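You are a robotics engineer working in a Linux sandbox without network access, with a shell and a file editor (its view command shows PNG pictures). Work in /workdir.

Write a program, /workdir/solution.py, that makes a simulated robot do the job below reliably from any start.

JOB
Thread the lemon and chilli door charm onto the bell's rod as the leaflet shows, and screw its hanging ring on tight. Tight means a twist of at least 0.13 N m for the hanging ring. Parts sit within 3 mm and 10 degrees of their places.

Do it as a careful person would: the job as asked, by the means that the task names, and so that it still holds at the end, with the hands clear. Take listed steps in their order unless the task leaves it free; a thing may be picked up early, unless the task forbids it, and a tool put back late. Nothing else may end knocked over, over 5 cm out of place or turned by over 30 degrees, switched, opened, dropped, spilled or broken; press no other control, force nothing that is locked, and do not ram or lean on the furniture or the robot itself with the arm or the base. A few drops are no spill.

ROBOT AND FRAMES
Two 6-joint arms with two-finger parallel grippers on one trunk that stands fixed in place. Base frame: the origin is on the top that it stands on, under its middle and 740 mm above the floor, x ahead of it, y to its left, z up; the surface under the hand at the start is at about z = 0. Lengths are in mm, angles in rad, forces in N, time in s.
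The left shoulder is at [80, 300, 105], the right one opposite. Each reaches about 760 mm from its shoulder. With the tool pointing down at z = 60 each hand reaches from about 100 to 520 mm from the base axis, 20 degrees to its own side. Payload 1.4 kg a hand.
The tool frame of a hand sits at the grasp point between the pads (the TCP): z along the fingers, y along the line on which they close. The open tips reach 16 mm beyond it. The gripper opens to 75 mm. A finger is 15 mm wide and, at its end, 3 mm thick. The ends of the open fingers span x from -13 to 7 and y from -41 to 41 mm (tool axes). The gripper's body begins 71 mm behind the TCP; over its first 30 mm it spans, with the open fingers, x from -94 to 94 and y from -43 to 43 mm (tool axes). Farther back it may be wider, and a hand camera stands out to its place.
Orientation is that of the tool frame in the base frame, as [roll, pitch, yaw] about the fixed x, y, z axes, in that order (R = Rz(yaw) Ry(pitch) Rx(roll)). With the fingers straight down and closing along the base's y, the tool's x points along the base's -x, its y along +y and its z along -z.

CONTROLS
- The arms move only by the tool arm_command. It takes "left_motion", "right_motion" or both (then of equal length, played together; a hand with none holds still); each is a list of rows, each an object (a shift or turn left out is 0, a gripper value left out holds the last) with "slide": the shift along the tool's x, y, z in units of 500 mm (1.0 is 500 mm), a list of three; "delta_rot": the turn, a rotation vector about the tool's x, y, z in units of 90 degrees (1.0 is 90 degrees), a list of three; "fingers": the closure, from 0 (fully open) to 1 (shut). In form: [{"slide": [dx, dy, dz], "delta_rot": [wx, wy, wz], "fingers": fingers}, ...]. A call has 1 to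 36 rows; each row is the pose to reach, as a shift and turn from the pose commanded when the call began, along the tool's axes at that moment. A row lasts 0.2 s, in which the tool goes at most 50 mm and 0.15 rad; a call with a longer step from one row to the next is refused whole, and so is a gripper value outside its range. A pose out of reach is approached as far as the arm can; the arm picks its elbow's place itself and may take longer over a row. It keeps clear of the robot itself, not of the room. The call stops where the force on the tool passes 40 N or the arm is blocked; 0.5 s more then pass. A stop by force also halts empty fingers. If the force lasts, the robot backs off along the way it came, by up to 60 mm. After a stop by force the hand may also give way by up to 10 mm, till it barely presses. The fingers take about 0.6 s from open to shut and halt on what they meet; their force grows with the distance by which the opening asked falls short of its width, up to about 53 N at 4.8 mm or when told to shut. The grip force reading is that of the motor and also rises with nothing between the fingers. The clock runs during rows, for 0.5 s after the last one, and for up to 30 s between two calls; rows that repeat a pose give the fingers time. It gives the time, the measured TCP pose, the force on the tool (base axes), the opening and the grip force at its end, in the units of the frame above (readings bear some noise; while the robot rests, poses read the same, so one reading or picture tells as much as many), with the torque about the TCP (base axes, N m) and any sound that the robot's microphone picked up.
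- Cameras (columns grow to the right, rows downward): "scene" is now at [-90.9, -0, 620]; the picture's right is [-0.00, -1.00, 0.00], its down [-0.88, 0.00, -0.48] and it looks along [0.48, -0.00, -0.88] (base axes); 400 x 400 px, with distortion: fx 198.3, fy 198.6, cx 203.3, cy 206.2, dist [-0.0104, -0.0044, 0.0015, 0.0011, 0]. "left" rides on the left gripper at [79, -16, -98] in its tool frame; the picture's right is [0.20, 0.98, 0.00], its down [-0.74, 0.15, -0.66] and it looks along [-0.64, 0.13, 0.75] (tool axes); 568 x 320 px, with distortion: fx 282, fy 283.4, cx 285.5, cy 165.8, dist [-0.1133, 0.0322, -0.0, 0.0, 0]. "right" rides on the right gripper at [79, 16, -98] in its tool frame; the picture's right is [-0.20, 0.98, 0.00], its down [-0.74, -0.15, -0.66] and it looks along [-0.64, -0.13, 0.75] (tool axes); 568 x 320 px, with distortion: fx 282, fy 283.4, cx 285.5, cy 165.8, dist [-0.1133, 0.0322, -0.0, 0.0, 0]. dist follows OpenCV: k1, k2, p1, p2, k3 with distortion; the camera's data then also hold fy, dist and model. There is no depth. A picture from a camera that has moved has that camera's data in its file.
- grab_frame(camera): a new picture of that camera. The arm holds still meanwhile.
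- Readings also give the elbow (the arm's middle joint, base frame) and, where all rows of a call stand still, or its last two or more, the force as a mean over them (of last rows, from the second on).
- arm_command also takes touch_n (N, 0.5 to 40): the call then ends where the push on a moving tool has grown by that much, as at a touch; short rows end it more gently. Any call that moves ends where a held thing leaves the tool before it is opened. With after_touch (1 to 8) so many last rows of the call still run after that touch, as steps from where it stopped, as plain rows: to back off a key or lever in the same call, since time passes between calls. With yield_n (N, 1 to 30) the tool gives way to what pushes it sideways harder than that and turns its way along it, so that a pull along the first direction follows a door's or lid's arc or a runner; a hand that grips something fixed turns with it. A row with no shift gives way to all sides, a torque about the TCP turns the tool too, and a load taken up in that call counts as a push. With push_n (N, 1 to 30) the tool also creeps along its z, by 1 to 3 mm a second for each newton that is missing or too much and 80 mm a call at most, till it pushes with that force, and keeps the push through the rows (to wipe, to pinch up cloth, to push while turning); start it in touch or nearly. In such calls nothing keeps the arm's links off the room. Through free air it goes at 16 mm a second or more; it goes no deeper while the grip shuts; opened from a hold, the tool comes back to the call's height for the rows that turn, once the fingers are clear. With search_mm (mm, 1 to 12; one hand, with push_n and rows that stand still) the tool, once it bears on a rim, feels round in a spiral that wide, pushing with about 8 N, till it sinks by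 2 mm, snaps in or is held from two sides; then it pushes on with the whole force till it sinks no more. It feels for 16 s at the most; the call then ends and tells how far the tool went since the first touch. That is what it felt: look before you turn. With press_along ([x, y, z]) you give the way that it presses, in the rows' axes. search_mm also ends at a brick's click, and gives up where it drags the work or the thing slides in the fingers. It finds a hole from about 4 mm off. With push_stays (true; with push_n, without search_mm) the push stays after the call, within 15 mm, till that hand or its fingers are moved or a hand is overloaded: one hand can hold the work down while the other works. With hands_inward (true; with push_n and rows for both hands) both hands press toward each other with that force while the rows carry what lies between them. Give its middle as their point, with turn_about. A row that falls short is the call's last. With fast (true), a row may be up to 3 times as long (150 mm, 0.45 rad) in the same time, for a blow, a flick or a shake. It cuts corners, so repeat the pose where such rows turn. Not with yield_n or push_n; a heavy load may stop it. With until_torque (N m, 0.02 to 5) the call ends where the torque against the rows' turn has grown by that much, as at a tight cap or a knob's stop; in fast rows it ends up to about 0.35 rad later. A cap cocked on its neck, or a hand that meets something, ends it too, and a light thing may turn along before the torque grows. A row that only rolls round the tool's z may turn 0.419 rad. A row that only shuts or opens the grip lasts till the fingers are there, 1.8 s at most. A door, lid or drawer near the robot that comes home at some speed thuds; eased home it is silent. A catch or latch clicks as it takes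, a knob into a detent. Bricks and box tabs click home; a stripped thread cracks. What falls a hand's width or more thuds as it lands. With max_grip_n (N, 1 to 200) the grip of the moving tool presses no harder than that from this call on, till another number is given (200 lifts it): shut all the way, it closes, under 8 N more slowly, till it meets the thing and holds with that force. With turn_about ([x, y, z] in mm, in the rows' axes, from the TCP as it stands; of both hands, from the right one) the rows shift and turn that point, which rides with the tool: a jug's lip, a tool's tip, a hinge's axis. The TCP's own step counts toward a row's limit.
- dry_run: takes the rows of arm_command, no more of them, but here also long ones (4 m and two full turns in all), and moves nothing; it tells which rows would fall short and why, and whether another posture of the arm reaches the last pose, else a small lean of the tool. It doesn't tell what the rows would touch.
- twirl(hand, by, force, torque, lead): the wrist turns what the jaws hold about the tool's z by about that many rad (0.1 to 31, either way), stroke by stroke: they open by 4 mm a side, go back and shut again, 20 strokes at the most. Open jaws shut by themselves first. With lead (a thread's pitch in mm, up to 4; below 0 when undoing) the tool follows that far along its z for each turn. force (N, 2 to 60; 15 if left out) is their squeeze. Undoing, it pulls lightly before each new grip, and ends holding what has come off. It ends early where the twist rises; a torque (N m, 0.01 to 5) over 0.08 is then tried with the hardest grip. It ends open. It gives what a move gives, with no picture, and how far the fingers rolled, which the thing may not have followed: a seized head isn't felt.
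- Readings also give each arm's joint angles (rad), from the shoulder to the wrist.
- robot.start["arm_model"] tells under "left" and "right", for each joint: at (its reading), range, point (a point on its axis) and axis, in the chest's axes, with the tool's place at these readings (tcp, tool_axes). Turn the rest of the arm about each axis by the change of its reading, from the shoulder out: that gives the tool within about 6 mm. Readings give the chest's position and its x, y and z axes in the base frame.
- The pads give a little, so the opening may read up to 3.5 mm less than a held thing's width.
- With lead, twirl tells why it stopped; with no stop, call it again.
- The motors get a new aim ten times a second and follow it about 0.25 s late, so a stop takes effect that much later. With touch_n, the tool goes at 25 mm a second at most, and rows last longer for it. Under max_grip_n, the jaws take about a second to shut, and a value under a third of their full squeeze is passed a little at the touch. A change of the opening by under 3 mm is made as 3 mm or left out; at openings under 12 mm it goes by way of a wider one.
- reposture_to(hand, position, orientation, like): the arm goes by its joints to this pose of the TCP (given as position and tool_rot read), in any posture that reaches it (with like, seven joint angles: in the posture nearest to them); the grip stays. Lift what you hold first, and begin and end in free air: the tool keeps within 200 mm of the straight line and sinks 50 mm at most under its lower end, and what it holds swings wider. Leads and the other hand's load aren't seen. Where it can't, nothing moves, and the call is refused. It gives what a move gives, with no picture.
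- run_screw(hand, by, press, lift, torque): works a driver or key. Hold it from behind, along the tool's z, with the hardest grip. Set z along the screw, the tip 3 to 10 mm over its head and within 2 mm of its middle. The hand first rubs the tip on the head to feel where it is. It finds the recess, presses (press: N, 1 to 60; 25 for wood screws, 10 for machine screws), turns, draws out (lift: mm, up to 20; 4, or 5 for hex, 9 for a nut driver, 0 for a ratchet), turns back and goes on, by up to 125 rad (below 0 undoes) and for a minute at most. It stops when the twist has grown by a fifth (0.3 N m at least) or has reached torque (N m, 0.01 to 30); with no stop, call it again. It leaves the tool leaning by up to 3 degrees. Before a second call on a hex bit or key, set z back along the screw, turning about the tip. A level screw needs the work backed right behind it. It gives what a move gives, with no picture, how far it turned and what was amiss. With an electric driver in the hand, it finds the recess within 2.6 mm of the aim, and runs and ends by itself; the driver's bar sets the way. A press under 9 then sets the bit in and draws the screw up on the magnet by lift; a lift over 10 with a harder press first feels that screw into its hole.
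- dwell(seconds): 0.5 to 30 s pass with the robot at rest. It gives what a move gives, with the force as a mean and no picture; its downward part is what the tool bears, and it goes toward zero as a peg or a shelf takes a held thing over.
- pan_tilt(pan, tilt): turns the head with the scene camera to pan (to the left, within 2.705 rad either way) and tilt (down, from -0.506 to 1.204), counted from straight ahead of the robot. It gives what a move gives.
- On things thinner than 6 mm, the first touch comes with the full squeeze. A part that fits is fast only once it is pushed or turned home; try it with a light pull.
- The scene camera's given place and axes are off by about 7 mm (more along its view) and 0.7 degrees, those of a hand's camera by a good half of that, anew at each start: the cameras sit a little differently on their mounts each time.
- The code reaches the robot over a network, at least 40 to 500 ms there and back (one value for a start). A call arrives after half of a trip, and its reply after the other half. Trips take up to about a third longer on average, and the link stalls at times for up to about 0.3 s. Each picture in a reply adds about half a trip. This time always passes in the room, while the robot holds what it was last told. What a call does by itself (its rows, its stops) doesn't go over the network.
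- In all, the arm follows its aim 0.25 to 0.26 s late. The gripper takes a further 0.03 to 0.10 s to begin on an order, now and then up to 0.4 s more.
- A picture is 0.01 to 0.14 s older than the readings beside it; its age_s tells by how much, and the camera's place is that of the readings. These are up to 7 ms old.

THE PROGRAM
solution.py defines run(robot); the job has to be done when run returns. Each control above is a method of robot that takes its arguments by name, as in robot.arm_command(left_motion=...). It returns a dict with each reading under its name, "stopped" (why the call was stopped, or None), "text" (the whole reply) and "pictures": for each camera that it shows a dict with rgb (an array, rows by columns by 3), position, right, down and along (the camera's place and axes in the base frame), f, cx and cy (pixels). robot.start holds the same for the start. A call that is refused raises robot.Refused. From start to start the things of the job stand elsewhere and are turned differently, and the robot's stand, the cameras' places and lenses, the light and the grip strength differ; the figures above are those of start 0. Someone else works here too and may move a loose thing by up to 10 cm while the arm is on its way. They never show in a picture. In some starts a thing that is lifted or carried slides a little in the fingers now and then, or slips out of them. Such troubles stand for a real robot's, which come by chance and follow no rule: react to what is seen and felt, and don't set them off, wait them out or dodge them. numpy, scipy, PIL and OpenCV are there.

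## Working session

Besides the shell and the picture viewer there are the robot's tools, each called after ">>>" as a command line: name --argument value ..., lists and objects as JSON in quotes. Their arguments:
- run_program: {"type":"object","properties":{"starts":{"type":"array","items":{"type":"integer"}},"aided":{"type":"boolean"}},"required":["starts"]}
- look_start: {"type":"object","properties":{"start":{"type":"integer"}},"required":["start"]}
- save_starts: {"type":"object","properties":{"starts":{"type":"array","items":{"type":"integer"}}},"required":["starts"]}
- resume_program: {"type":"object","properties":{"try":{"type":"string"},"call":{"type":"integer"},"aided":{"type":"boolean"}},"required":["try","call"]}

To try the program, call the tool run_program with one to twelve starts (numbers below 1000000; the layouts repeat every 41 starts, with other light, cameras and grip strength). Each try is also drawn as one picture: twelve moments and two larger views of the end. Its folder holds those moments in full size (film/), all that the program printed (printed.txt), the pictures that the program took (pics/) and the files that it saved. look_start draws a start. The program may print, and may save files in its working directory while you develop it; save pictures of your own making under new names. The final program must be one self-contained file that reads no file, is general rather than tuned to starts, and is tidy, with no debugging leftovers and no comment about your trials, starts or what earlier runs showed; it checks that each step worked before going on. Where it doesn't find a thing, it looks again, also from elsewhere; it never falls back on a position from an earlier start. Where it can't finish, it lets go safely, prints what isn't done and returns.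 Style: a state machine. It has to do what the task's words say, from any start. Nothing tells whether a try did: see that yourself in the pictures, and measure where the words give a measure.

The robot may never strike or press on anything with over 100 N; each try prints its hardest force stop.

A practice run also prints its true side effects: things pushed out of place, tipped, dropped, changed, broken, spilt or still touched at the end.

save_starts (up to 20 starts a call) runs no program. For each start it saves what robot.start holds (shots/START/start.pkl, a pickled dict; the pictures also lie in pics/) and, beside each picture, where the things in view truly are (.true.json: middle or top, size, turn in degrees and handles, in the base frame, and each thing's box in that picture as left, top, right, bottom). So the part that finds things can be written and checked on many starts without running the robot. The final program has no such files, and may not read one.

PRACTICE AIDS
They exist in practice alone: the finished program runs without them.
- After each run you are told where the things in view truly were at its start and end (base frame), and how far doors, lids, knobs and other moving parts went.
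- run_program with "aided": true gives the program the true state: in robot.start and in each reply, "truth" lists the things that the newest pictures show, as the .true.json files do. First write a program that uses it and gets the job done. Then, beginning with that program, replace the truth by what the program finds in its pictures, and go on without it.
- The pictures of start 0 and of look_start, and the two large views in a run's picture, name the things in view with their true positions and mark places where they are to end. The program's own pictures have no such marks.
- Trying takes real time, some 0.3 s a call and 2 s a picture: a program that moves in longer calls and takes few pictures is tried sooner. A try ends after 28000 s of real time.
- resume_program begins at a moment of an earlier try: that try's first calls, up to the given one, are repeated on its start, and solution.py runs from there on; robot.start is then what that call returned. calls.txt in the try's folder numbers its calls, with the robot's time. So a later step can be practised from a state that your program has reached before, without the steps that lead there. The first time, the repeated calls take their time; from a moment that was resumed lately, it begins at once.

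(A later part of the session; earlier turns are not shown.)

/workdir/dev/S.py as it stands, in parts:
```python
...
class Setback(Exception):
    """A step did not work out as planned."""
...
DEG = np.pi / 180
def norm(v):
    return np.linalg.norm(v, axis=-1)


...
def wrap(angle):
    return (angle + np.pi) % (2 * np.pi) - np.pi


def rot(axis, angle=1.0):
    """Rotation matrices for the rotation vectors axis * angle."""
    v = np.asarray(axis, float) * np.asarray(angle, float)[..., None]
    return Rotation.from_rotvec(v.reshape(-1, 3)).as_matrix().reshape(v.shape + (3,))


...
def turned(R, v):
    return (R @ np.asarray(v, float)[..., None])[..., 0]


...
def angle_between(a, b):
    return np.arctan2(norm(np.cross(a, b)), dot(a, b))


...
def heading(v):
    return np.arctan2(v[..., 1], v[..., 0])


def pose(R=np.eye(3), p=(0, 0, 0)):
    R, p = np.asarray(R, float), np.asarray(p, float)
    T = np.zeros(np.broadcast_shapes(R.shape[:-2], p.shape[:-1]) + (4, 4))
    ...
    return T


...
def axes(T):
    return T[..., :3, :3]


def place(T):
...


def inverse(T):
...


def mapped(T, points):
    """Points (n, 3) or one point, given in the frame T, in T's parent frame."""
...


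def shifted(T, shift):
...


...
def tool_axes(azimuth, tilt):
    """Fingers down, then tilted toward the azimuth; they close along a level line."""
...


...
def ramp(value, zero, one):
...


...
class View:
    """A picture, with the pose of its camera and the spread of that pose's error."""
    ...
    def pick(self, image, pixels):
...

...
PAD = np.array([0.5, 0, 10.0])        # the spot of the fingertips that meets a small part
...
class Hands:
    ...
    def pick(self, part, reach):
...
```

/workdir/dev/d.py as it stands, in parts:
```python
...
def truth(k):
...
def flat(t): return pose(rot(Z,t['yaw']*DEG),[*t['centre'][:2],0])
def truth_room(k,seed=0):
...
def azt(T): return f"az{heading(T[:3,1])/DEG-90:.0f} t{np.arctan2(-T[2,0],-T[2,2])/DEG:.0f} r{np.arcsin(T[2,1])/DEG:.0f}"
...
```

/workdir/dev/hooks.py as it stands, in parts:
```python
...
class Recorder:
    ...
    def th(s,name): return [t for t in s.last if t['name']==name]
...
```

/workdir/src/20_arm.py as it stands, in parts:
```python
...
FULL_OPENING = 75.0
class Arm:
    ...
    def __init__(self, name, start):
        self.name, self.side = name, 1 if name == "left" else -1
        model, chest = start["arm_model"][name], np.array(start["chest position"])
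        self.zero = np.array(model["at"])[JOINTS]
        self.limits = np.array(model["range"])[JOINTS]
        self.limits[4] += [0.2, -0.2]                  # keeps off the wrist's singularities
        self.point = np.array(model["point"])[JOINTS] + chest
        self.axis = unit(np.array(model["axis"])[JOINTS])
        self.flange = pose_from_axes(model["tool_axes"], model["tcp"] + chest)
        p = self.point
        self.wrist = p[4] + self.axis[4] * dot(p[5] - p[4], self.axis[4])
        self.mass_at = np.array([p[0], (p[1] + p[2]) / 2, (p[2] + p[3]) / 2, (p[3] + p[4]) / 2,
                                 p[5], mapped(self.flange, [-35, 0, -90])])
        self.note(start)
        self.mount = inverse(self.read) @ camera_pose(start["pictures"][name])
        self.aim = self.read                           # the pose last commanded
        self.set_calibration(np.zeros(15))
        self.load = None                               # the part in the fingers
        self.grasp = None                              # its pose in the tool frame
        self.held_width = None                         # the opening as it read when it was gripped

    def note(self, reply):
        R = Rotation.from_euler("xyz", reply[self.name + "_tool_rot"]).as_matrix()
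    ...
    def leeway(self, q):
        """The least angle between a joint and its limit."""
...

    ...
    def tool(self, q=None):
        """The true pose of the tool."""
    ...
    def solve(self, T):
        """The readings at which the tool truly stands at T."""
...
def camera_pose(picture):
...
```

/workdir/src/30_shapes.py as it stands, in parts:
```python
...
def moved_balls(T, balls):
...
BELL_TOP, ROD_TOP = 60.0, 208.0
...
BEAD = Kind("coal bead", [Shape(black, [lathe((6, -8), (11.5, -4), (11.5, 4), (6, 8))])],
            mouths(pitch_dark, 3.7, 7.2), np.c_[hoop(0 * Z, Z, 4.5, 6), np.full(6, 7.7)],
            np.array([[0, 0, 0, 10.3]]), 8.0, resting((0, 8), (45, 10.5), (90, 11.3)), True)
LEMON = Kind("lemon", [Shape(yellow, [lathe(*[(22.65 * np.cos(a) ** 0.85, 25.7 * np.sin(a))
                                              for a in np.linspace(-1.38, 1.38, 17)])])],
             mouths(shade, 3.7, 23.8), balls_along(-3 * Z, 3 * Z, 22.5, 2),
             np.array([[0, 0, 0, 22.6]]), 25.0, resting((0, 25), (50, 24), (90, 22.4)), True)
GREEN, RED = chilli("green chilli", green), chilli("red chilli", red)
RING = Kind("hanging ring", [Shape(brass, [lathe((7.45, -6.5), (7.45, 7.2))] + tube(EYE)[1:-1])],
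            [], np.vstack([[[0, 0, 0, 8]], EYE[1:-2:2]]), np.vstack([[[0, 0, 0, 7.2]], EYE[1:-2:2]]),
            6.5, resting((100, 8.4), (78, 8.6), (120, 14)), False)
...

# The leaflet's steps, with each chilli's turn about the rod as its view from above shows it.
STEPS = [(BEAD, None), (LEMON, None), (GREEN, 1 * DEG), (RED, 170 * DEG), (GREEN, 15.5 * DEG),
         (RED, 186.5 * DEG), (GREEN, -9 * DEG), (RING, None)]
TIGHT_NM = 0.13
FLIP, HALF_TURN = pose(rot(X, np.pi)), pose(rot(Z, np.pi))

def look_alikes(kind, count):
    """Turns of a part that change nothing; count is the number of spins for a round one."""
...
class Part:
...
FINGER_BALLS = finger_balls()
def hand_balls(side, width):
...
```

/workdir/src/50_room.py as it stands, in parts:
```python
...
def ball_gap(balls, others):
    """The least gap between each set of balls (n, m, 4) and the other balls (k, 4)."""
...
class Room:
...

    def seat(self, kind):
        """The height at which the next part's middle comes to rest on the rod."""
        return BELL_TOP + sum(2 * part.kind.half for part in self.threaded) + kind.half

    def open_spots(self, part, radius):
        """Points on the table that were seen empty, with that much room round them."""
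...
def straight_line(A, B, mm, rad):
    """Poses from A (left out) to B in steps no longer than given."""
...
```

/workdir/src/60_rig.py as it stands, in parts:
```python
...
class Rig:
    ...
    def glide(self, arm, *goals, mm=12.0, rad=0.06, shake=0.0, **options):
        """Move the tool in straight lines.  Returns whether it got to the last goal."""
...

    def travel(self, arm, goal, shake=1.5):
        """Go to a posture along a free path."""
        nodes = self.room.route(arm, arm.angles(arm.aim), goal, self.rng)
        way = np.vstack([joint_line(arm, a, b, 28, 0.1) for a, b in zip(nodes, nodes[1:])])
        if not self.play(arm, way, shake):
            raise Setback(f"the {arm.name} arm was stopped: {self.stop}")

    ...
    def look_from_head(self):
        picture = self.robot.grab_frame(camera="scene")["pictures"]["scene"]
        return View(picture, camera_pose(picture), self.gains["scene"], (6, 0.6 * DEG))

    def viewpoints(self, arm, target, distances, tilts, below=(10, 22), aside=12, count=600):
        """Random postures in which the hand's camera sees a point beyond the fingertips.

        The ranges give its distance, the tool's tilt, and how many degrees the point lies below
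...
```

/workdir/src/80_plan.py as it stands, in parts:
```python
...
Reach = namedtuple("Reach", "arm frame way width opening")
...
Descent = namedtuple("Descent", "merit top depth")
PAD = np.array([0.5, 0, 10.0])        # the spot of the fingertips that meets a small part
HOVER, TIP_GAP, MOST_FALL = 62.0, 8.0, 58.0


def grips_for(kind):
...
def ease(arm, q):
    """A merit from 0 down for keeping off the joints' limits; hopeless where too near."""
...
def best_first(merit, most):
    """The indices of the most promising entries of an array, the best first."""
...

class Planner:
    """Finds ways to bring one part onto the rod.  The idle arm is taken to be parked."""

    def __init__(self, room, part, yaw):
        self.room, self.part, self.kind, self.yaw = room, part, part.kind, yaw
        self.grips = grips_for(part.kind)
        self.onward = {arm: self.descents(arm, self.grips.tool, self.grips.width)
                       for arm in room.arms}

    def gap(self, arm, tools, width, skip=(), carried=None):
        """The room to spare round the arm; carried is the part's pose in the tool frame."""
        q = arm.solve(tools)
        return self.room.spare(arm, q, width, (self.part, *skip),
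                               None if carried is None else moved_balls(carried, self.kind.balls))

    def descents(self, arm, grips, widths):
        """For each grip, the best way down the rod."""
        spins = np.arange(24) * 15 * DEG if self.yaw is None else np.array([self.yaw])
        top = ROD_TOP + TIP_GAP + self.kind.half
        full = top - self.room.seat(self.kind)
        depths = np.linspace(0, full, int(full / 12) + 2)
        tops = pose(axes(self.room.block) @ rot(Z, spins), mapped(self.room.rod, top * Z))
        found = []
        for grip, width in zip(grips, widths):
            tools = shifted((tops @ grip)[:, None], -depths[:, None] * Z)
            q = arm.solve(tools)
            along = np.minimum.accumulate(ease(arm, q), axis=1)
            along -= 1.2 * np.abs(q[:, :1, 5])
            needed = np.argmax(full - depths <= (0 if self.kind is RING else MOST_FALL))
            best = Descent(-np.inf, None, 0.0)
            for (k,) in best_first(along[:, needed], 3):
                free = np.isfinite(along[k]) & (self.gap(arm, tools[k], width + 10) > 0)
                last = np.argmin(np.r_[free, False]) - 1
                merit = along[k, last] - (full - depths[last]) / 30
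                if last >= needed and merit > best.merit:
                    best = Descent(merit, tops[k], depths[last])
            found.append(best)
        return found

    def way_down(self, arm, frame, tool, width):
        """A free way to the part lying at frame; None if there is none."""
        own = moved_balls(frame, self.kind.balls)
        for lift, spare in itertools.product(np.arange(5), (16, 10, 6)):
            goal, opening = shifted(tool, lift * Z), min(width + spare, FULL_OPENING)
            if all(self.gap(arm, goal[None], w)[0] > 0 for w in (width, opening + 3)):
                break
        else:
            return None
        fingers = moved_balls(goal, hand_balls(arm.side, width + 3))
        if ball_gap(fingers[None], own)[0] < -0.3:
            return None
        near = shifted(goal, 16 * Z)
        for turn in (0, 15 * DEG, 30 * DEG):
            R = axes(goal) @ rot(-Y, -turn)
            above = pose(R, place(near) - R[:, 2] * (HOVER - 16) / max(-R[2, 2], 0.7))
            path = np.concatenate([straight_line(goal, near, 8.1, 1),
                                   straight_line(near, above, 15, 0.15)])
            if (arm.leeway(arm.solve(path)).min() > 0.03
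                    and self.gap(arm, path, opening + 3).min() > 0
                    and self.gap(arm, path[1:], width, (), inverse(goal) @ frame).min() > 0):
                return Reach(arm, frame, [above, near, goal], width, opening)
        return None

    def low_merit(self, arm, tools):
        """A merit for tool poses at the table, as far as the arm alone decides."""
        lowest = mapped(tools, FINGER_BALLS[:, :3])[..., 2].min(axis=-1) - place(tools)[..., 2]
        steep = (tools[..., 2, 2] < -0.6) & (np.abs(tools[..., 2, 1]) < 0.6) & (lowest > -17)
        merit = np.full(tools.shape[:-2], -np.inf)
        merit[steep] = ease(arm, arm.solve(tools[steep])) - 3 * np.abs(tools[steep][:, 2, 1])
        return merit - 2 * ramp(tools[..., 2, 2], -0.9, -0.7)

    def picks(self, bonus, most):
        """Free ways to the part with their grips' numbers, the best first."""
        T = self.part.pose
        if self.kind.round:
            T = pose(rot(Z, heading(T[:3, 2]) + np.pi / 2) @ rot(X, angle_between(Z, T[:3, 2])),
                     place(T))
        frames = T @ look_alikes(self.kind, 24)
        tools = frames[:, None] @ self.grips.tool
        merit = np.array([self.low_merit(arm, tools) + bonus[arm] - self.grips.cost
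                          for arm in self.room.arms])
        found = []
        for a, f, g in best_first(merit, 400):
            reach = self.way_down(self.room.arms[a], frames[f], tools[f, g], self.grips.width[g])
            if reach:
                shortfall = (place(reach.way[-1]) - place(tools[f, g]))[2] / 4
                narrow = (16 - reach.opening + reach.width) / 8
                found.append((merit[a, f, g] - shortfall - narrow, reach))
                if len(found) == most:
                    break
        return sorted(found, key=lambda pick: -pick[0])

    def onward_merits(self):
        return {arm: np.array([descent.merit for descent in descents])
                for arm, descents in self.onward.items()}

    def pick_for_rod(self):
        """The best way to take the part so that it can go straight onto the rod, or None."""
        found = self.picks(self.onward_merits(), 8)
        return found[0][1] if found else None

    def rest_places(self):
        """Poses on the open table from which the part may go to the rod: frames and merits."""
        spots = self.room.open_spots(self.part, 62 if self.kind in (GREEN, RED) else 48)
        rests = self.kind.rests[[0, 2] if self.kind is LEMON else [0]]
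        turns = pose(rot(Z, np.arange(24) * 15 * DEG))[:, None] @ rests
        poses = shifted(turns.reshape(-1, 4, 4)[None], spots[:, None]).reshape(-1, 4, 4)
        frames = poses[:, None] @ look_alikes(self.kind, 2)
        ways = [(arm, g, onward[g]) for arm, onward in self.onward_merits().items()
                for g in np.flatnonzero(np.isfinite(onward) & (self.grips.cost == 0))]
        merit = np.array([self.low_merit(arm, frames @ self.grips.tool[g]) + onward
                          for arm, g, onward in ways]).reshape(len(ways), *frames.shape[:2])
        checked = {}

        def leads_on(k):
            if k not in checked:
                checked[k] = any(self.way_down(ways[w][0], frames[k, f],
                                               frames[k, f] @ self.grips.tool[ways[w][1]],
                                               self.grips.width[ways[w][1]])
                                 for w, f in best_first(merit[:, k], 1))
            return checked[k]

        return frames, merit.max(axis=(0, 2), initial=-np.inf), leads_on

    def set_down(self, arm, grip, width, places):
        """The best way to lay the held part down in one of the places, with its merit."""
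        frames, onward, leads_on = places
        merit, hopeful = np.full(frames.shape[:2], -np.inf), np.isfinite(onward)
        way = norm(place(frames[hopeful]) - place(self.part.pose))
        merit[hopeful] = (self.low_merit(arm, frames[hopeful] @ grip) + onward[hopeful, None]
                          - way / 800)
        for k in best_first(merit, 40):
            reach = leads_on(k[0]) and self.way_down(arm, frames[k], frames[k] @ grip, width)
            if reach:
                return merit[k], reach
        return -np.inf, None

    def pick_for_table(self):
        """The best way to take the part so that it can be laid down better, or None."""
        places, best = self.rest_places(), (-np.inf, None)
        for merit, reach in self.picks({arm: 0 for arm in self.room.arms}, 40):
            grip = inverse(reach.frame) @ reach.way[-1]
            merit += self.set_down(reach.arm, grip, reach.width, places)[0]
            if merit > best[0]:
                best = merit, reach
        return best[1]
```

```bash
cd /workdir && python - <<'E'
import re
def sub(f,a,b,n=1):
    s=open(f).read(); assert s.count(a)>=1,(f,a); assert n!=1 or s.count(a)==1,(f,a,s.count(a)); open(f,'w').write(s.replace(a,b))
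sub('src/20_arm.py','''        self.held_width = None                         # the opening as it read when it was gripped
''','''        self.held_width = None                         # the opening as it read when it was gripped
        self.way_out = []                              # poses that lead out of close quarters
''')
sub('src/60_rig.py','''    def travel(self, arm, goal, shake=1.5):
        """Go to a posture along a free path."""
''','''    def withdraw(self, arm):
        """Take a hand out of close quarters, by the way that was noted when it went in."""
        if arm.way_out and not self.glide(arm, *arm.way_out, mm=8):
            del arm.way_out[:-1]
            raise Setback(f"the {arm.name} arm was stopped: {self.stop}")
        arm.way_out = []

    def travel(self, arm, goal, shake=1.5):
        """Go to a posture along a free path."""
        self.withdraw(arm)
''')
sub('src/60_rig.py','''        return View(picture, camera_pose(picture), self.gains["scene"], (6, 0.6 * DEG))
''','''        return View(picture, camera_pose(picture), self.gains["scene"], (6, 0.6 * DEG))

    def turn_head(self, pan, tilt):
        self.robot.pan_tilt(pan=pan, tilt=tilt)
''')
sub('src/50_room.py','''    def seat(self, kind):
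        """The height at which the next part's middle comes to rest on the rod."""
        return BELL_TOP + sum(2 * part.kind.half for part in self.threaded) + kind.half
''','''    def on_rod(self, height, yaw):
        """Poses on the rod; the yaw counts from the block's x axis."""
        return pose(axes(self.block) @ rot(Z, yaw), mapped(self.rod, np.multiply.outer(height, Z)))

    def yaw_of(self, T):
        return wrap(heading(T[:3, 0]) - heading(self.block[:3, 0]))
''')
sub('src/30_shapes.py','''# The leaflet's steps, with each chilli's turn about the rod as its view from above shows it.
STEPS = [(BEAD, None), (LEMON, None), (GREEN, 1 * DEG), (RED, 170 * DEG), (GREEN, 15.5 * DEG),
         (RED, 186.5 * DEG), (GREEN, -9 * DEG), (RING, None)]
TIGHT_NM = 0.13
''','''# The leaflet's steps: the part, the height at which its middle comes to rest on the rod, and for
# a chilli its turn about the rod, as the leaflet's view from above shows it.
Step = namedtuple("Step", "kind seat yaw")
STEPS = [Step(BEAD, 68.0, None), Step(LEMON, 101.0, None), Step(GREEN, 133.0, 1 * DEG),
         Step(RED, 147.0, 170 * DEG), Step(GREEN, 161.0, 15.5 * DEG),
         Step(RED, 175.0, 186.5 * DEG), Step(GREEN, 189.0, -9 * DEG), Step(RING, 205.5, None)]
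TIGHT_NM = 0.13
''')
s=open('src/80_plan.py').read()
s=s[:s.index('class Planner:')]+'''class Planner:
    """Finds ways to bring one step's part onto the rod.  The idle arm is taken to be parked."""

    def __init__(self, room, step):
        self.room, self.step, self.kind = room, step, step.kind
        self.grips = grips_for(step.kind)
        self.onward = {arm: np.array([self.descent(arm, tool, width).merit for tool, width
                                      in zip(self.grips.tool, self.grips.width)])
                       for arm in room.arms}

    def gap(self, arm, tools, width, part=None, carried=None):
        """The room to spare round the arm; carried is the part's pose in the tool frame."""
        return self.room.spare(arm, arm.solve(tools), width, [part],
                               None if carried is None else moved_balls(carried, self.kind.balls))

    def descent(self, arm, grip, width):
        """The best way down the rod with a grip."""
        step = self.step
        spins = np.arange(24) * 15 * DEG if step.yaw is None else np.array([step.yaw])
        top = ROD_TOP + TIP_GAP + self.kind.half
        full = top - step.seat
        depths = np.linspace(0, full, int(full / 12) + 2)
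        tops = self.room.on_rod(top, spins)
        tools = shifted((tops @ grip)[:, None], -depths[:, None] * Z)
        q = arm.solve(tools)
        along = np.minimum.accumulate(ease(arm, q), axis=1) - 1.2 * np.abs(q[:, :1, 5])
        needed = np.argmax(full - depths <= (0 if self.kind is RING else MOST_FALL))
        best = Descent(-np.inf, None, 0.0)
        for (k,) in best_first(along[:, needed], 3):
            free = np.isfinite(along[k]) & (self.gap(arm, tools[k], width + LET_GO) > 0)
            last = np.argmin(np.r_[free, False]) - 1
            merit = along[k, last] - (full - depths[last]) / 30
            if last >= needed and merit > best.merit:
                best = Descent(merit, tops[k], depths[last])
        return best

    def way_down(self, arm, part, frame, tool, width):
        """A free way to the part as it would lie at frame; None if there is none."""
        own = moved_balls(frame, self.kind.balls)
        for lift, spare in itertools.product(np.arange(5), (16, 10, 6)):
            goal, opening = shifted(tool, lift * Z), min(width + spare, FULL_OPENING)
            if all(self.gap(arm, goal[None], w, part)[0] > 0 for w in (width, opening + 3)):
                break
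        else:
            return None
        fingers = moved_balls(goal, hand_balls(arm.side, width + 3))
        if ball_gap(fingers[None], own)[0] < -0.3:
            return None
        near = shifted(goal, 16 * Z)
        for turn in (0, 15 * DEG, 30 * DEG):
            R = axes(goal) @ rot(-Y, -turn)
            above = pose(R, place(near) - R[:, 2] * (HOVER - 16) / max(-R[2, 2], 0.7))
            path = np.concatenate([straight_line(goal, near, 8.1, 1),
                                   straight_line(near, above, 15, 0.15)])
            if (arm.leeway(arm.solve(path)).min() > 0.03
                    and self.gap(arm, path, opening + 3, part).min() > 0
                    and self.gap(arm, path[1:], width, part, inverse(goal) @ frame).min() > 0):
                return Reach(arm, frame, [above, near, goal], width, opening)
        return None

    def low_merit(self, arm, tools):
        """A merit for tool poses at the table, as far as the arm alone decides."""
        lowest = mapped(tools, FINGER_BALLS[:, :3])[..., 2].min(axis=-1) - place(tools)[..., 2]
        steep = (tools[..., 2, 2] < -0.6) & (np.abs(tools[..., 2, 1]) < 0.6) & (lowest > -17)
        merit = np.full(tools.shape[:-2], -np.inf)
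        merit[steep] = ease(arm, arm.solve(tools[steep])) - 3 * np.abs(tools[steep][:, 2, 1])
        return merit - 2 * ramp(tools[..., 2, 2], -0.9, -0.7)

    def picks(self, part, bonus, most):
        """Free ways to a part with their merits, the best first."""
        T = part.pose
        if self.kind.round:
            T = pose(rot(Z, heading(T[:3, 2]) + np.pi / 2) @ rot(X, angle_between(Z, T[:3, 2])),
                     place(T))
        frames = T @ look_alikes(self.kind, 24)
        tools = frames[:, None] @ self.grips.tool
        merit = np.array([self.low_merit(arm, tools) + bonus[arm] - self.grips.cost
                          for arm in self.room.arms])
        found = []
        for a, f, g in best_first(merit, 400):
            arm, width = self.room.arms[a], self.grips.width[g]
            reach = self.way_down(arm, part, frames[f], tools[f, g], width)
            if reach:
                shortfall = (place(reach.way[-1]) - place(tools[f, g]))[2] / 4
                narrow = (16 - reach.opening + reach.width) / 8
                found.append((merit[a, f, g] - shortfall - narrow, reach))
                if len(found) == most:
                    break
        return sorted(found, key=lambda pick: -pick[0])

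    def pick_for_rod(self, part):
        """The best way to take a part so that it can go straight onto the rod, with its merit."""
        return (self.picks(part, self.onward, 8) + [(-np.inf, None)])[0]

    def rest_places(self, part):
        """Poses on the open table from which a part may go to the rod: frames and merits."""
        spots = self.room.open_spots(part, 62 if self.kind in (GREEN, RED) else 48)
        rests = self.kind.rests[[0, 2] if self.kind is LEMON else [0]]
        turns = pose(rot(Z, np.arange(24) * 15 * DEG))[:, None] @ rests
        poses = shifted(turns.reshape(-1, 4, 4)[None], spots[:, None]).reshape(-1, 4, 4)
        frames = poses[:, None] @ look_alikes(self.kind, 2)
        ways = [(arm, g, onward[g]) for arm, onward in self.onward.items()
                for g in np.flatnonzero(np.isfinite(onward) & (self.grips.cost == 0))]
        merit = np.array([self.low_merit(arm, frames @ self.grips.tool[g]) + onward
                          for arm, g, onward in ways]).reshape(len(ways), *frames.shape[:2])
        checked = {}

        def leads_on(k):
            if k not in checked:
                checked[k] = any(self.way_down(ways[w][0], part, frames[k, f],
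                                               frames[k, f] @ self.grips.tool[ways[w][1]],
                                               self.grips.width[ways[w][1]])
                                 for w, f in best_first(merit[:, k], 1))
            return checked[k]

        return frames, merit.max(axis=(0, 2), initial=-np.inf), leads_on

    def set_down(self, arm, part, grip, width, places):
        """The best way to lay the held part down in one of the places, with its merit."""
        frames, onward, leads_on = places
        merit, hopeful = np.full(frames.shape[:2], -np.inf), np.isfinite(onward)
        way = norm(place(frames[hopeful]) - place(part.pose))
        merit[hopeful] = (self.low_merit(arm, frames[hopeful] @ grip) + onward[hopeful, None]
                          - way / 800)
        for k in best_first(merit, 40):
            reach = leads_on(k[0]) and self.way_down(arm, part, frames[k], frames[k] @ grip, width)
            if reach:
                return merit[k], reach
        return -np.inf, None

    def pick_for_table(self, part):
        """The best way to take a part so that it can be laid down better, with its merit."""
        places, best = self.rest_places(part), (-np.inf, None)
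        for merit, reach in self.picks(part, {arm: 0 for arm in self.room.arms}, 40):
            grip = inverse(reach.frame) @ reach.way[-1]
            merit += self.set_down(reach.arm, part, grip, reach.width, places)[0]
            if merit > best[0]:
                best = merit, reach
        return best
'''
s=s.replace("HOVER, TIP_GAP, MOST_FALL = 62.0, 8.0, 58.0\n","""HOVER = 62.0                          # how high over a part the hand starts down to it
TIP_GAP = 8.0                         # how high over the rod's tip a part is lined up
MOST_FALL = 58.0                      # how far a part may slide down the rod by itself
LET_GO = 12.0                         # how much wider than a threaded part the fingers open
""")
open('src/80_plan.py','w').write(s)
E
cat > dev/t10.py <<'E'
from d import *
import sys
for k in map(int,sys.argv[1:]):
    rig=truth_room(k); room=rig.room; print('layout',k,place(room.rod),flush=True)
    for step in STEPS:
        kind=step.kind; c=[p for p in room.loose if p.kind is kind]; on=Part(kind,room.on_rod(step.seat,step.yaw or 0))
        if not c: room.threaded.append(on); print('  missing',kind.name); continue
        t=time.time(); P=Planner(room,step); t1=time.time()-t; part,(m,r)=max(((p,P.pick_for_rod(p)) for p in c),key=lambda x:x[1][0]); s=f'  {kind.name[:5]} '
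        s+='/'.join(str(int(np.isfinite(m).sum())) for m in P.onward.values())
        if r is None:
            for part in c:
                m,r=P.pick_for_table(part)
                if r: break
            if r is None: s+=' NO TABLE PLAN'
            else:
                m,d=P.set_down(r.arm,part,inverse(r.frame)@r.way[-1],r.width,P.rest_places(part)); s+=f' via {r.arm.name} {azt(r.way[-1])} w{r.width:.0f} -> {place(d.frame).round()} {azt(d.way[-1])} m{m:.1f};'
                part.pose=d.frame; m,r=P.pick_for_rod(part)
        if r is None: s+=' NO PLAN'
        else:
            g=inverse(r.frame)@r.way[-1]; d=P.descent(r.arm,g,r.width)
            s+=f' {r.arm.name} {azt(r.way[-1])} w{r.width:.0f}+{r.opening-r.width:.0f} m{m:.1f} -> '+(f'{azt(d.top@g)} fall {d.top[2,3]-d.depth-step.seat:.0f} m{d.merit:.1f}' if d.top is not None else 'LOST')
        print(s,f'[{t1:.1f} {time.time()-t:.1f}s]',flush=True); room.loose.remove(part); room.threaded.append(on)
E
python build.py && cd dev && (OMP_NUM_THREADS=1 timeout 560 python t10.py $(seq 0 20) > /tmp/p1.txt 2>&1 & OMP_NUM_THREADS=1 timeout 560 python t10.py $(seq 21 40) > /tmp/p2.txt 2>&1; wait); grep -c layout /tmp/p1.txt /tmp/p2.txt; cat /tmp/p1.txt /tmp/p2.txt | grep -E "layout|NO|LOST|missing|Error" | grep -B1 -E "NO|LOST|missing|Error" | grep -v '^--' | cut -c1-170
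```

```text
/tmp/p1.txt:21
/tmp/p2.txt:20
layout 0 [236. -10.   0.]
  hangi 160/163 NO TABLE PLAN NO PLAN [3.6 12.8s]
layout 6 [286.  90.   0.]
  hangi 163/160 NO TABLE PLAN NO PLAN [3.2 13.1s]
layout 7 [286. 140.   0.]
  green 0/3 via right az-266 t-0 r0 w17 -> [ 420. -240.    7.] az-255 t-0 r0 m-2.0; right az-75 t35 r0 w17+16 m-2.3 -> LOST [0.1 2.8s]
layout 8 [236.  40.   0.]
  missing lemon
layout 9 [286.  40.   0.]
  hangi 166/158 NO TABLE PLAN NO PLAN [3.6 14.5s]
layout 14 [286.  40.   0.]
  lemon 25/23 NO TABLE PLAN NO PLAN [0.9 7.3s]
layout 15 [236.  90.   0.]
  hangi 149/165 NO TABLE PLAN NO PLAN [3.2 8.9s]
layout 16 [286. 140.   0.]
  missing coal bead
  green 0/3 via right az-262 t5 r0 w17 -> [ 420. -200.    7.] az-75 t5 r0 m-1.9; right az-255 t35 r0 w17+16 m-2.2 -> LOST [0.1 2.7s]
layout 18 [286. -60.   0.]
  hangi 160/163 NO TABLE PLAN NO PLAN [3.5 10.1s]
layout 20 [286. 140.   0.]
  missing coal bead
  green 0/3 via right az-266 t-0 r0 w17 -> [ 420. -240.    7.] az-90 t-0 r0 m-2.0; right az90 t35 r0 w17+16 m-2.3 -> LOST [0.1 2.7s]
layout 21 [236.  40.   0.]
  hangi 162/164 NO TABLE PLAN NO PLAN [3.4 10.9s]
layout 23 [286. 140.   0.]
  missing coal bead
  red c 0/3 via right az85 t5 r0 w17 -> [ 380. -240.    7.] az-255 t5 r0 m-1.9; right az-75 t35 r0 w17+16 m-2.2 -> LOST [0.1 2.4s]
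  green 0/3 via right az-266 t-0 r0 w17 -> [ 420. -240.    7.] az-90 t-0 r0 m-2.0; right az90 t35 r0 w17+16 m-2.3 -> LOST [0.1 2.8s]
  hangi 152/161 NO TABLE PLAN NO PLAN [3.2 12.9s]
layout 24 [286. 140.   0.]
  missing coal bead
  green 0/3 via right az-266 t-0 r0 w17 -> [ 420. -240.    7.] az-255 t-0 r0 m-2.0; right az-75 t35 r0 w17+16 m-2.2 -> LOST [0.1 2.8s]
layout 27 [286.  40.   0.]
  missing lemon
layout 28 [286.  40.   0.]
  hangi 167/158 NO TABLE PLAN NO PLAN [3.3 6.1s]
layout 31 [286.  40.   0.]
  hangi 166/158 NO TABLE PLAN NO PLAN [3.5 17.2s]
layout 32 [236.  90.   0.]
  missing coal bead
layout 34 [286.  40.   0.]
  green 6/5 NO TABLE PLAN NO PLAN [0.1 1.2s]
layout 35 [236. -10.   0.]
  green 6/5 NO TABLE PLAN NO PLAN [0.1 3.4s]
  green 5/6 NO TABLE PLAN NO PLAN [0.1 1.6s]
```

```bash
cd /workdir && cat /tmp/p1.txt /tmp/p2.txt | grep -E "layout|hangi" | paste - - | cut -c1-190; cd dev; python - <<'E'
from d import *
for k in (0,6,9,15,18,21,23,28,31):
    T=truth(k); b=flat(th(T,'lemon board')[0])
    for t in th(T,'hanging ring'): print(k,t['centre'],t['yaw'],t['tilt'],t.get('foot_top_z'),t.get('size'),'board-local',mapped(inverse(b),t['centre']).round(), [ (n,norm(np.array(x['centre'])-t['centre']).round()) for n in('coal bead','resin lemon') for x in th(T,n)])
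E
```

```text
layout 0 [236. -10.   0.]	  hangi 160/163 NO TABLE PLAN NO PLAN [3.6 12.8s]
layout 1 [286.  90.   0.]	  hangi 163/160 left az-2 t-5 r-0 w30+16 m-0.5 -> az-45 t95 r-0 fall 0 m-0.0 [3.5 3.9s]
layout 2 [236.  90.   0.]	  hangi 149/165 left az11 t-21 r9 w30+16 m-3.2 -> az-60 t80 r-40 fall 0 m-0.7 [3.2 7.0s]
layout 3 [245. -52.   0.]	  hangi 170/163 left az-105 t-5 r-0 w30+16 m-0.5 -> az-60 t95 r-0 fall 0 m-0.0 [3.3 3.5s]
layout 4 [286.  40.   0.]	  hangi 166/158 left az-260 t-1 r-12 w29+16 m-3.2 -> az-42 t85 r-0 fall 0 m-0.0 [3.3 6.0s]
layout 5 [236.  90.   0.]	  hangi 149/165 left az12 t-5 r-0 w30+16 m-3.4 -> az-60 t85 r-40 fall 0 m-0.8 [3.2 7.5s]
layout 6 [286.  90.   0.]	  hangi 163/160 NO TABLE PLAN NO PLAN [3.2 13.1s]
layout 7 [286. 140.   0.]	  hangi 151/161 left az-130 t-26 r-17 w15+10 m-4.7 -> az-20 t95 r-0 fall 0 m-0.5 [3.0 4.8s]
layout 8 [236.  40.   0.]	  hangi 162/164 left az-125 t-5 r-0 w30+16 m-0.5 -> az-60 t95 r0 fall 0 m-0.0 [3.4 3.9s]
layout 9 [286.  40.   0.]	  hangi 166/158 NO TABLE PLAN NO PLAN [3.6 14.5s]
layout 10 [236. -10.   0.]	  hangi 160/163 left az19 t-6 r3 w30+16 m-2.0 -> az-30 t75 r20 fall 0 m-0.1 [3.5 6.3s]
layout 11 [236.  90.   0.]	  hangi 149/165 left az-140 t-18 r-1 w30+16 m-2.3 -> az-60 t70 r-40 fall 0 m-0.4 [3.5 7.0s]
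layout 12 [236. -10.   0.]	  hangi 160/163 left az55 t4 r12 w29+16 m-2.6 -> az-63 t90 r0 fall 0 m-0.0 [3.5 8.7s]
layout 13 [286. -10.   0.]	  hangi 160/158 right az-193 t-5 r-0 w30+16 m-0.8 -> az45 t95 r0 fall 0 m-0.0 [3.3 4.1s]
layout 14 [286.  40.   0.]	  hangi 166/158 left az-101 t9 r-0 w30+16 m-1.0 -> az-45 t85 r-0 fall 0 m-0.0 [3.4 6.3s]
layout 15 [236.  90.   0.]	  hangi 149/165 NO TABLE PLAN NO PLAN [3.2 8.9s]
layout 16 [286. 140.   0.]	  hangi 151/161 left az-120 t-25 r-10 w30+10 m-3.5 -> az-60 t95 r20 fall 0 m-0.3 [3.2 5.4s]
layout 17 [286.  40.   0.]	  hangi 166/158 left az84 t-27 r-0 w15+16 m-1.1 -> az-45 t95 r-0 fall 0 m-0.0 [3.6 4.0s]
layout 18 [286. -60.   0.]	  hangi 160/163 NO TABLE PLAN NO PLAN [3.5 10.1s]
layout 19 [236.  40.   0.]	  hangi 162/164 left az-1 t-5 r-0 w30+16 m-0.5 -> az-60 t95 r0 fall 0 m-0.0 [3.2 3.7s]
layout 20 [286. 140.   0.]	  hangi 152/161 left az34 t-15 r-0 w15+16 m-2.4 -> az-30 t95 r0 fall 0 m-0.5 [3.1 4.8s]
layout 21 [236.  40.   0.]	  hangi 162/164 NO TABLE PLAN NO PLAN [3.4 10.9s]
layout 22 [286.  40.   0.]	  hangi 166/158 left az-256 t-15 r-0 w30+16 m-1.1 -> az-45 t85 r0 fall 0 m-0.0 [3.0 3.4s]
layout 23 [286. 140.   0.]	  hangi 152/161 NO TABLE PLAN NO PLAN [3.2 12.9s]
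layout 24 [286. 140.   0.]	  hangi 152/161 left az-260 t-5 r-0 w30+16 m-0.5 -> az-30 t95 r0 fall 0 m-0.0 [3.1 3.6s]
layout 25 [286.  40.   0.]	  hangi 166/158 left az-34 t-5 r-0 w15+16 m-1.0 -> az-45 t95 r0 fall 0 m-0.0 [3.3 7.0s]
layout 26 [286.  40.   0.]	  hangi 166/158 left az-15 t-10 r-0 w15+16 m-1.3 -> az-30 t100 r0 fall 0 m-0.3 [3.5 4.8s]
layout 27 [286.  40.   0.]	  hangi 166/158 left az1 t-10 r-10 w30+10 m-3.8 -> az-60 t110 r20 fall 0 m-1.1 [3.1 4.4s]
layout 28 [286.  40.   0.]	  hangi 167/158 NO TABLE PLAN NO PLAN [3.3 6.1s]
layout 29 [286.  40.   0.]	  hangi 166/158 left az44 t-5 r-0 w30+16 m-0.5 -> az-45 t95 r0 fall 0 m-0.0 [3.4 3.8s]
layout 30 [286. -10.   0.]	  hangi 160/158 left az28 t-10 r4 w30+16 m-2.0 -> az-30 t70 r20 fall 0 m-0.0 [3.5 6.8s]
layout 31 [286.  40.   0.]	  hangi 166/158 NO TABLE PLAN NO PLAN [3.5 17.2s]
layout 32 [236.  90.   0.]	  hangi 149/165 left az-169 t-23 r-5 w30+16 m-2.2 -> az-30 t80 r20 fall 0 m-0.1 [3.5 5.7s]
layout 33 [286.  40.   0.]	  hangi 166/158 via right az-233 t45 r-0 w15 -> [140.  80.   8.] az60 t45 r-0 m-2.2; right az60 t-0 r-0 w30+16 m-0.5 -> az60 t100 r0 fall 0 m-0.0 [3.3 7.9s]
layout 34 [286.  40.   0.]	  hangi 166/158 left az-109 t10 r-0 w30+16 m-1.8 -> az-60 t110 r0 fall 0 m-1.2 [3.4 7.0s]
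layout 35 [236. -10.   0.]	  hangi 160/163 left az-134 t-5 r-0 w30+16 m-0.5 -> az-60 t95 r0 fall 0 m-0.0 [3.4 3.6s]
layout 36 [236.  40.   0.]	  hangi 162/164 left az-79 t3 r-0 w15+6 m-2.3 -> az-75 t90 r0 fall 0 m-0.0 [3.4 7.1s]
layout 37 [286. -10.   0.]	  hangi 160/158 left az-94 t-10 r-0 w15+16 m-1.0 -> az-90 t90 r-0 fall 0 m-0.0 [3.4 4.3s]
layout 38 [286.  40.   0.]	  hangi 167/158 left az48 t-5 r-0 w30+16 m-0.5 -> az-45 t95 r0 fall 0 m-0.0 [3.5 3.8s]
layout 39 [286. -10.   0.]	  hangi 160/158 left az79 t0 r-12 w29+16 m-2.6 -> az-57 t85 r-0 fall 0 m-0.0 [3.5 7.4s]
layout 40 [236.  40.   0.]	  hangi 162/164 left az5 t1 r-3 w30+10 m-2.8 -> az-75 t100 r20 fall 0 m-0.4 [3.5 6.5s]
0 [338.0, 200.0, 8.0] 179.0 90 [-6.0, 21.0] [31.0, 15.0, 43.0] board-local [-10.  92.   8.] [('coal bead', np.float64(57.0)), ('resin lemon', np.float64(109.0))]
6 [346.0, 198.0, 10.0] 110.0 83 [-7.0, 26.0] [31.0, 15.0, 43.0] board-local [92. 50. 10.] [('coal bead', np.float64(194.0)), ('resin lemon', np.float64(125.0))]
9 [205.0, 186.0, 8.0] 6.0 87 [-7.0, 24.0] [31.0, 15.0, 43.0] board-local [ 42. -89.   8.] [('coal bead', np.float64(109.0)), ('resin lemon', np.float64(184.0))]
15 [149.0, 306.0, 14.0] -124.0 114 [-10.0, 37.0] [31.0, 15.0, 43.0] board-local [-40. -81.  14.] [('coal bead', np.float64(91.0)), ('resin lemon', np.float64(268.0))]
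18 [333.0, 41.0, 6.0] -72.0 100 [-6.0, 18.0] [31.0, 15.0, 43.0] board-local [99. 37.  6.] [('coal bead', np.float64(88.0)), ('resin lemon', np.float64(174.0))]
21 [157.0, 260.0, 12.0] -51.0 107 [-9.0, 34.0] [31.0, 15.0, 43.0] board-local [-24. -91.  12.] [('coal bead', np.float64(68.0)), ('resin lemon', np.float64(154.0))]
23 [210.0, 268.0, 9.0] 22.0 85 [-8.0, 26.0] [31.0, 15.0, 43.0] board-local [ 72. -86.   9.] [('resin lemon', np.float64(95.0))]
28 [271.0, 191.0, 16.0] -126.0 100 [5.0, 27.0] [31.0, 15.0, 43.0] board-local [ 49. -25.  16.] [('coal bead', np.float64(94.0)), ('resin lemon', np.float64(134.0))]
31 [290.0, 146.0, 8.0] 97.0 87 [-7.0, 23.0] [31.0, 15.0, 43.0] board-local [94. -6.  8.] [('coal bead', np.float64(242.0)), ('resin lemon', np.float64(114.0))]
```

```bash
cd /workdir/dev && cat > t16.py <<'E'
from d import *
rig=truth_room(7); room=rig.room
for step in STEPS[2:7]:
    print(step.kind.name,step.seat)
    for arm in rig.arms:
        for spin in (0,180):
            for dy in (0,):
                rows=[]
                for z in (223,step.seat):
                    r=[]
                    for t in (20,25,30,35,40,45,50):
                        R=tool_axes(spin*DEG,t*DEG); G=pose(R,-turned(R,PAD)+2*Z); q=arm.solve(room.on_rod(z,step.yaw+dy*DEG)@G)
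                        m=np.minimum(q-arm.limits[:,0],arm.limits[:,1]-q); r.append(f'{m.min():5.2f}/{m.argmin()}')
                    rows.append(' '.join(r))
                if max(float(x.split('/')[0]) for x in rows[1].split())>-.1: print(' ',arm.name,spin,dy,' | '.join(rows))
print(arm.limits)
E
python t16.py; grep -A9 -E "layout (14|34|35) " /tmp/p1.txt /tmp/p2.txt | cut -d- -f2- | cut -c1-150 | grep -v hangi; python - <<'E'
from d import *
for k in (34,35):
    T=truth(k); b=flat(th(T,'chilli tray')[0]); print(k,place(b))
    for t in th(T,'resin chilli'): print(k,t['centre'],t['yaw'],t['tilt'],mapped(inverse(b),t['centre']).round())
T=truth(14); print(th(T,'resin lemon'),th(T,'lemon board'),th(T,'coal bead'))
E
```

```text
green chilli 133.0
  left 0 0 -0.04/3  0.00/3  0.05/3  0.09/3  0.12/3  0.15/3  0.18/3 |  0.33/3  0.37/3  0.41/3  0.44/3  0.47/3  0.50/3  0.50/4
  right 180 0 -1.03/2 -1.03/2 -1.03/2 -1.03/2  0.32/3  0.52/3  0.69/3 | -1.04/2  0.26/3  0.45/3  0.61/3  0.76/3  0.91/3  0.87/4
red chilli 147.0
  left 180 0 -0.11/3 -0.09/3 -0.06/3 -0.05/3 -0.04/3 -0.04/3 -0.05/3 |  0.21/3  0.23/3  0.25/3  0.26/3  0.26/3  0.26/3  0.25/3
  right 0 0 -1.03/2 -1.03/2 -1.03/2 -1.03/2  0.43/3  0.62/3  0.79/3 | -1.04/2  0.24/3  0.45/3  0.62/3  0.79/3  0.95/3  1.05/4
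green chilli 161.0
  left 0 0  0.03/3  0.10/3  0.17/3  0.24/3  0.30/3  0.37/3  0.44/3 |  0.29/3  0.35/3  0.41/3  0.48/3  0.54/3  0.60/3  0.62/4
  right 180 0 -1.03/2 -1.03/2 -1.03/2 -1.03/2 -1.03/2  0.27/3  0.45/3 | -1.04/2 -1.04/2  0.10/3  0.30/3  0.46/3  0.60/3  0.68/4
red chilli 175.0
  left 180 0 -0.01/3  0.04/3  0.10/3  0.15/3  0.20/3  0.24/3  0.28/3 |  0.19/3  0.24/3  0.29/3  0.34/3  0.38/3  0.43/3  0.47/3
  right 0 0 -1.03/2 -1.03/2 -1.03/2 -1.03/2  0.23/3  0.44/3  0.62/3 | -1.04/2 -1.03/2  0.12/3  0.35/3  0.52/3  0.68/3  0.80/4
green chilli 189.0
  left 0 0 -0.10/3 -0.08/3 -0.05/3 -0.04/3 -0.03/3 -0.02/3 -0.03/3 |  0.04/3  0.07/3  0.09/3  0.10/3  0.11/3  0.11/3  0.11/3
  right 180 0 -1.03/2 -1.03/2 -1.03/2 -1.03/2  0.42/3  0.61/3  0.79/3 | -1.03/2 -1.03/2  0.17/3  0.41/3  0.60/3  0.77/3  0.93/3
[[-2.58  3.02]
 [-1.54  2.06]
 [ 0.03  3.05]
 [-1.54  1.54]
 [ 0.23  2.91]
 [-2.06  2.06]]
/tmp/p1.txt:layout 14 [286.  40.   0.]
  coal  24/22 left az-15 t-20 r-15 w23+16 m-1.9 -> az-45 t70 r-0 fall 0 m-0.1 [1.1 4.2s]
  lemon 25/23 NO TABLE PLAN NO PLAN [0.9 7.3s]
  green 5/4 right az-264 t30 r0 w17+16 m-1.9 -> az-269 t30 r0 fall 0 m-1.1 [0.1 0.3s]
  red c 6/5 via right az85 t5 r0 w17 -> [ 380. -320.    7.] az-255 t5 r0 m-1.0; right az-75 t30 r0 w17+16 m-1.3 -> az80 t30 r0 fall 0 m-0.5 [0.1 3.3s]
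  green 6/3 via right az86 t5 r0 w17 -> [140. -80.   7.] az15 t5 r0 m-1.0; left az15 t25 r0 w17+16 m-1.3 -> az-74 t25 r0 fall 0 m-0.8 [0.1 2.4s]
  red c 5/4 via right az-86 t-5 r0 w17 -> [140. -80.   7.] az90 t-5 r0 m-1.4; left az-90 t30 r0 w17+16 m-1.6 -> az-84 t30 r0 fall 0 m-0.8 [0.1 4.5s]
  green 6/5 right az-86 t25 r0 w17+16 m-3.5 -> az81 t25 r0 fall 0 m-1.8 [0.1 0.2s]
layout 15 [236.  90.   0.]
-
/tmp/p2.txt:layout 34 [286.  40.   0.]
  coal  24/22 left az-45 t35 r0 w23+16 m-3.0 -> az-45 t35 r0 fall 56 m-1.9 [0.9 1.1s]
  lemon 25/23 left az45 t30 r0 w45+16 m-1.6 -> az-45 t30 r0 fall 35 m-1.3 [0.8 1.0s]
  green 5/4 via right az86 t5 r0 w17 -> [ 140. -120.    7.] az-45 t5 r0 m-1.6; right az-225 t30 r0 w17+16 m-1.9 -> az-269 t30 r0 fall 0 m-1.1 [0.1 4.6
  red c 6/5 via right az85 t5 r0 w17 -> [ 380. -320.    7.] az-255 t5 r0 m-1.0; right az-75 t30 r0 w17+16 m-1.3 -> az80 t30 r0 fall 0 m-0.5 [0.1 3.3s]
  green 6/3 via right az-86 t-0 r0 w17 -> [140. -80.   7.] az-180 t-0 r0 m-1.1; left az0 t25 r0 w17+16 m-1.3 -> az-74 t25 r0 fall 0 m-0.8 [0.1 3.9s]
  red c 5/4 via right az-86 t-5 r0 w17 -> [140. -80.   7.] az90 t-5 r0 m-1.4; left az-90 t30 r0 w17+16 m-1.6 -> az-84 t30 r0 fall 0 m-0.8 [0.1 4.3s]
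  green 6/5 NO TABLE PLAN NO PLAN [0.1 1.2s]
10.   0.]
  coal  22/21 left az-15 t35 r0 w23+16 m-2.9 -> az-60 t35 r0 fall 56 m-1.9 [1.0 1.2s]
  lemon 24/24 left az-0 t30 r0 w45+16 m-1.5 -> az-60 t30 r0 fall 35 m-1.2 [0.9 1.0s]
  green 6/6 right az-86 t25 r0 w17+16 m-2.1 -> az-269 t25 r0 fall 0 m-1.2 [0.1 1.0s]
  red c 5/6 right az-86 t20 r0 w17+16 m-3.8 -> az80 t20 r0 fall 0 m-1.8 [0.1 0.2s]
  green 6/5 NO TABLE PLAN NO PLAN [0.1 3.4s]
  red c 6/5 via right az-95 t-5 r0 w17 -> [100. -80.   7.] az60 t-5 r0 m-1.0; left az-120 t25 r0 w17+16 m-1.2 -> az-84 t25 r0 fall 0 m-0.8 [0.1 4.9s]
  green 5/6 NO TABLE PLAN NO PLAN [0.1 1.6s]
layout 36 [236.  40.   0.]
34 [ 326. -160.    0.]
34 [194.0, -242.0, 7.0] 107.0 0 [  82. -132.    7.]
34 [371.0, -159.0, 11.0] -95.0 0 [-1. 45. 11.]
34 [281.0, -161.0, 11.0] 86.0 0 [  1. -45.  11.]
34 [328.0, -159.0, 11.0] -86.0 0 [-1.  2. 11.]
34 [410.0, -161.0, 11.0] 94.0 0 [ 1. 84. 11.]
35 [ 276. -210.    0.]
35 [120.0, -203.0, 7.0] -72.0 0 [  -7. -156.    7.]
35 [321.0, -209.0, 11.0] -95.0 0 [-1. 45. 11.]
35 [181.0, -244.0, 11.0] -82.0 0 [ 34. -95.  11.]
35 [278.0, -209.0, 11.0] -86.0 0 [-1.  2. 11.]
35 [360.0, -211.0, 11.0] 94.0 0 [ 1. 84. 11.]
[{'name': 'resin lemon', 'centre': [488.0, 296.0, 22.0], 'size': [45.0, 45.0, 50.0], 'yaw': -65.0, 'tilt': 79, 'foot_top_z': [-14.0, 58.0], 'box': [231, 143, 284, 198]}] [{'name': 'lemon board', 'centre': [299.0, 237.0, 12.0], 'size': [170.0, 160.0, 24.0], 'yaw': -89.0, 'tilt': 0, 'foot_top_z': [0.0, 24.0], 'box': [100, -10, 358, 59]}] [{'name': 'coal bead', 'centre': [222.0, 335.0, 11.0], 'size': [23.0, 23.0, 16.0], 'yaw': -179.0, 'tilt': 90, 'foot_top_z': [-4.0, 26.0]}]
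```

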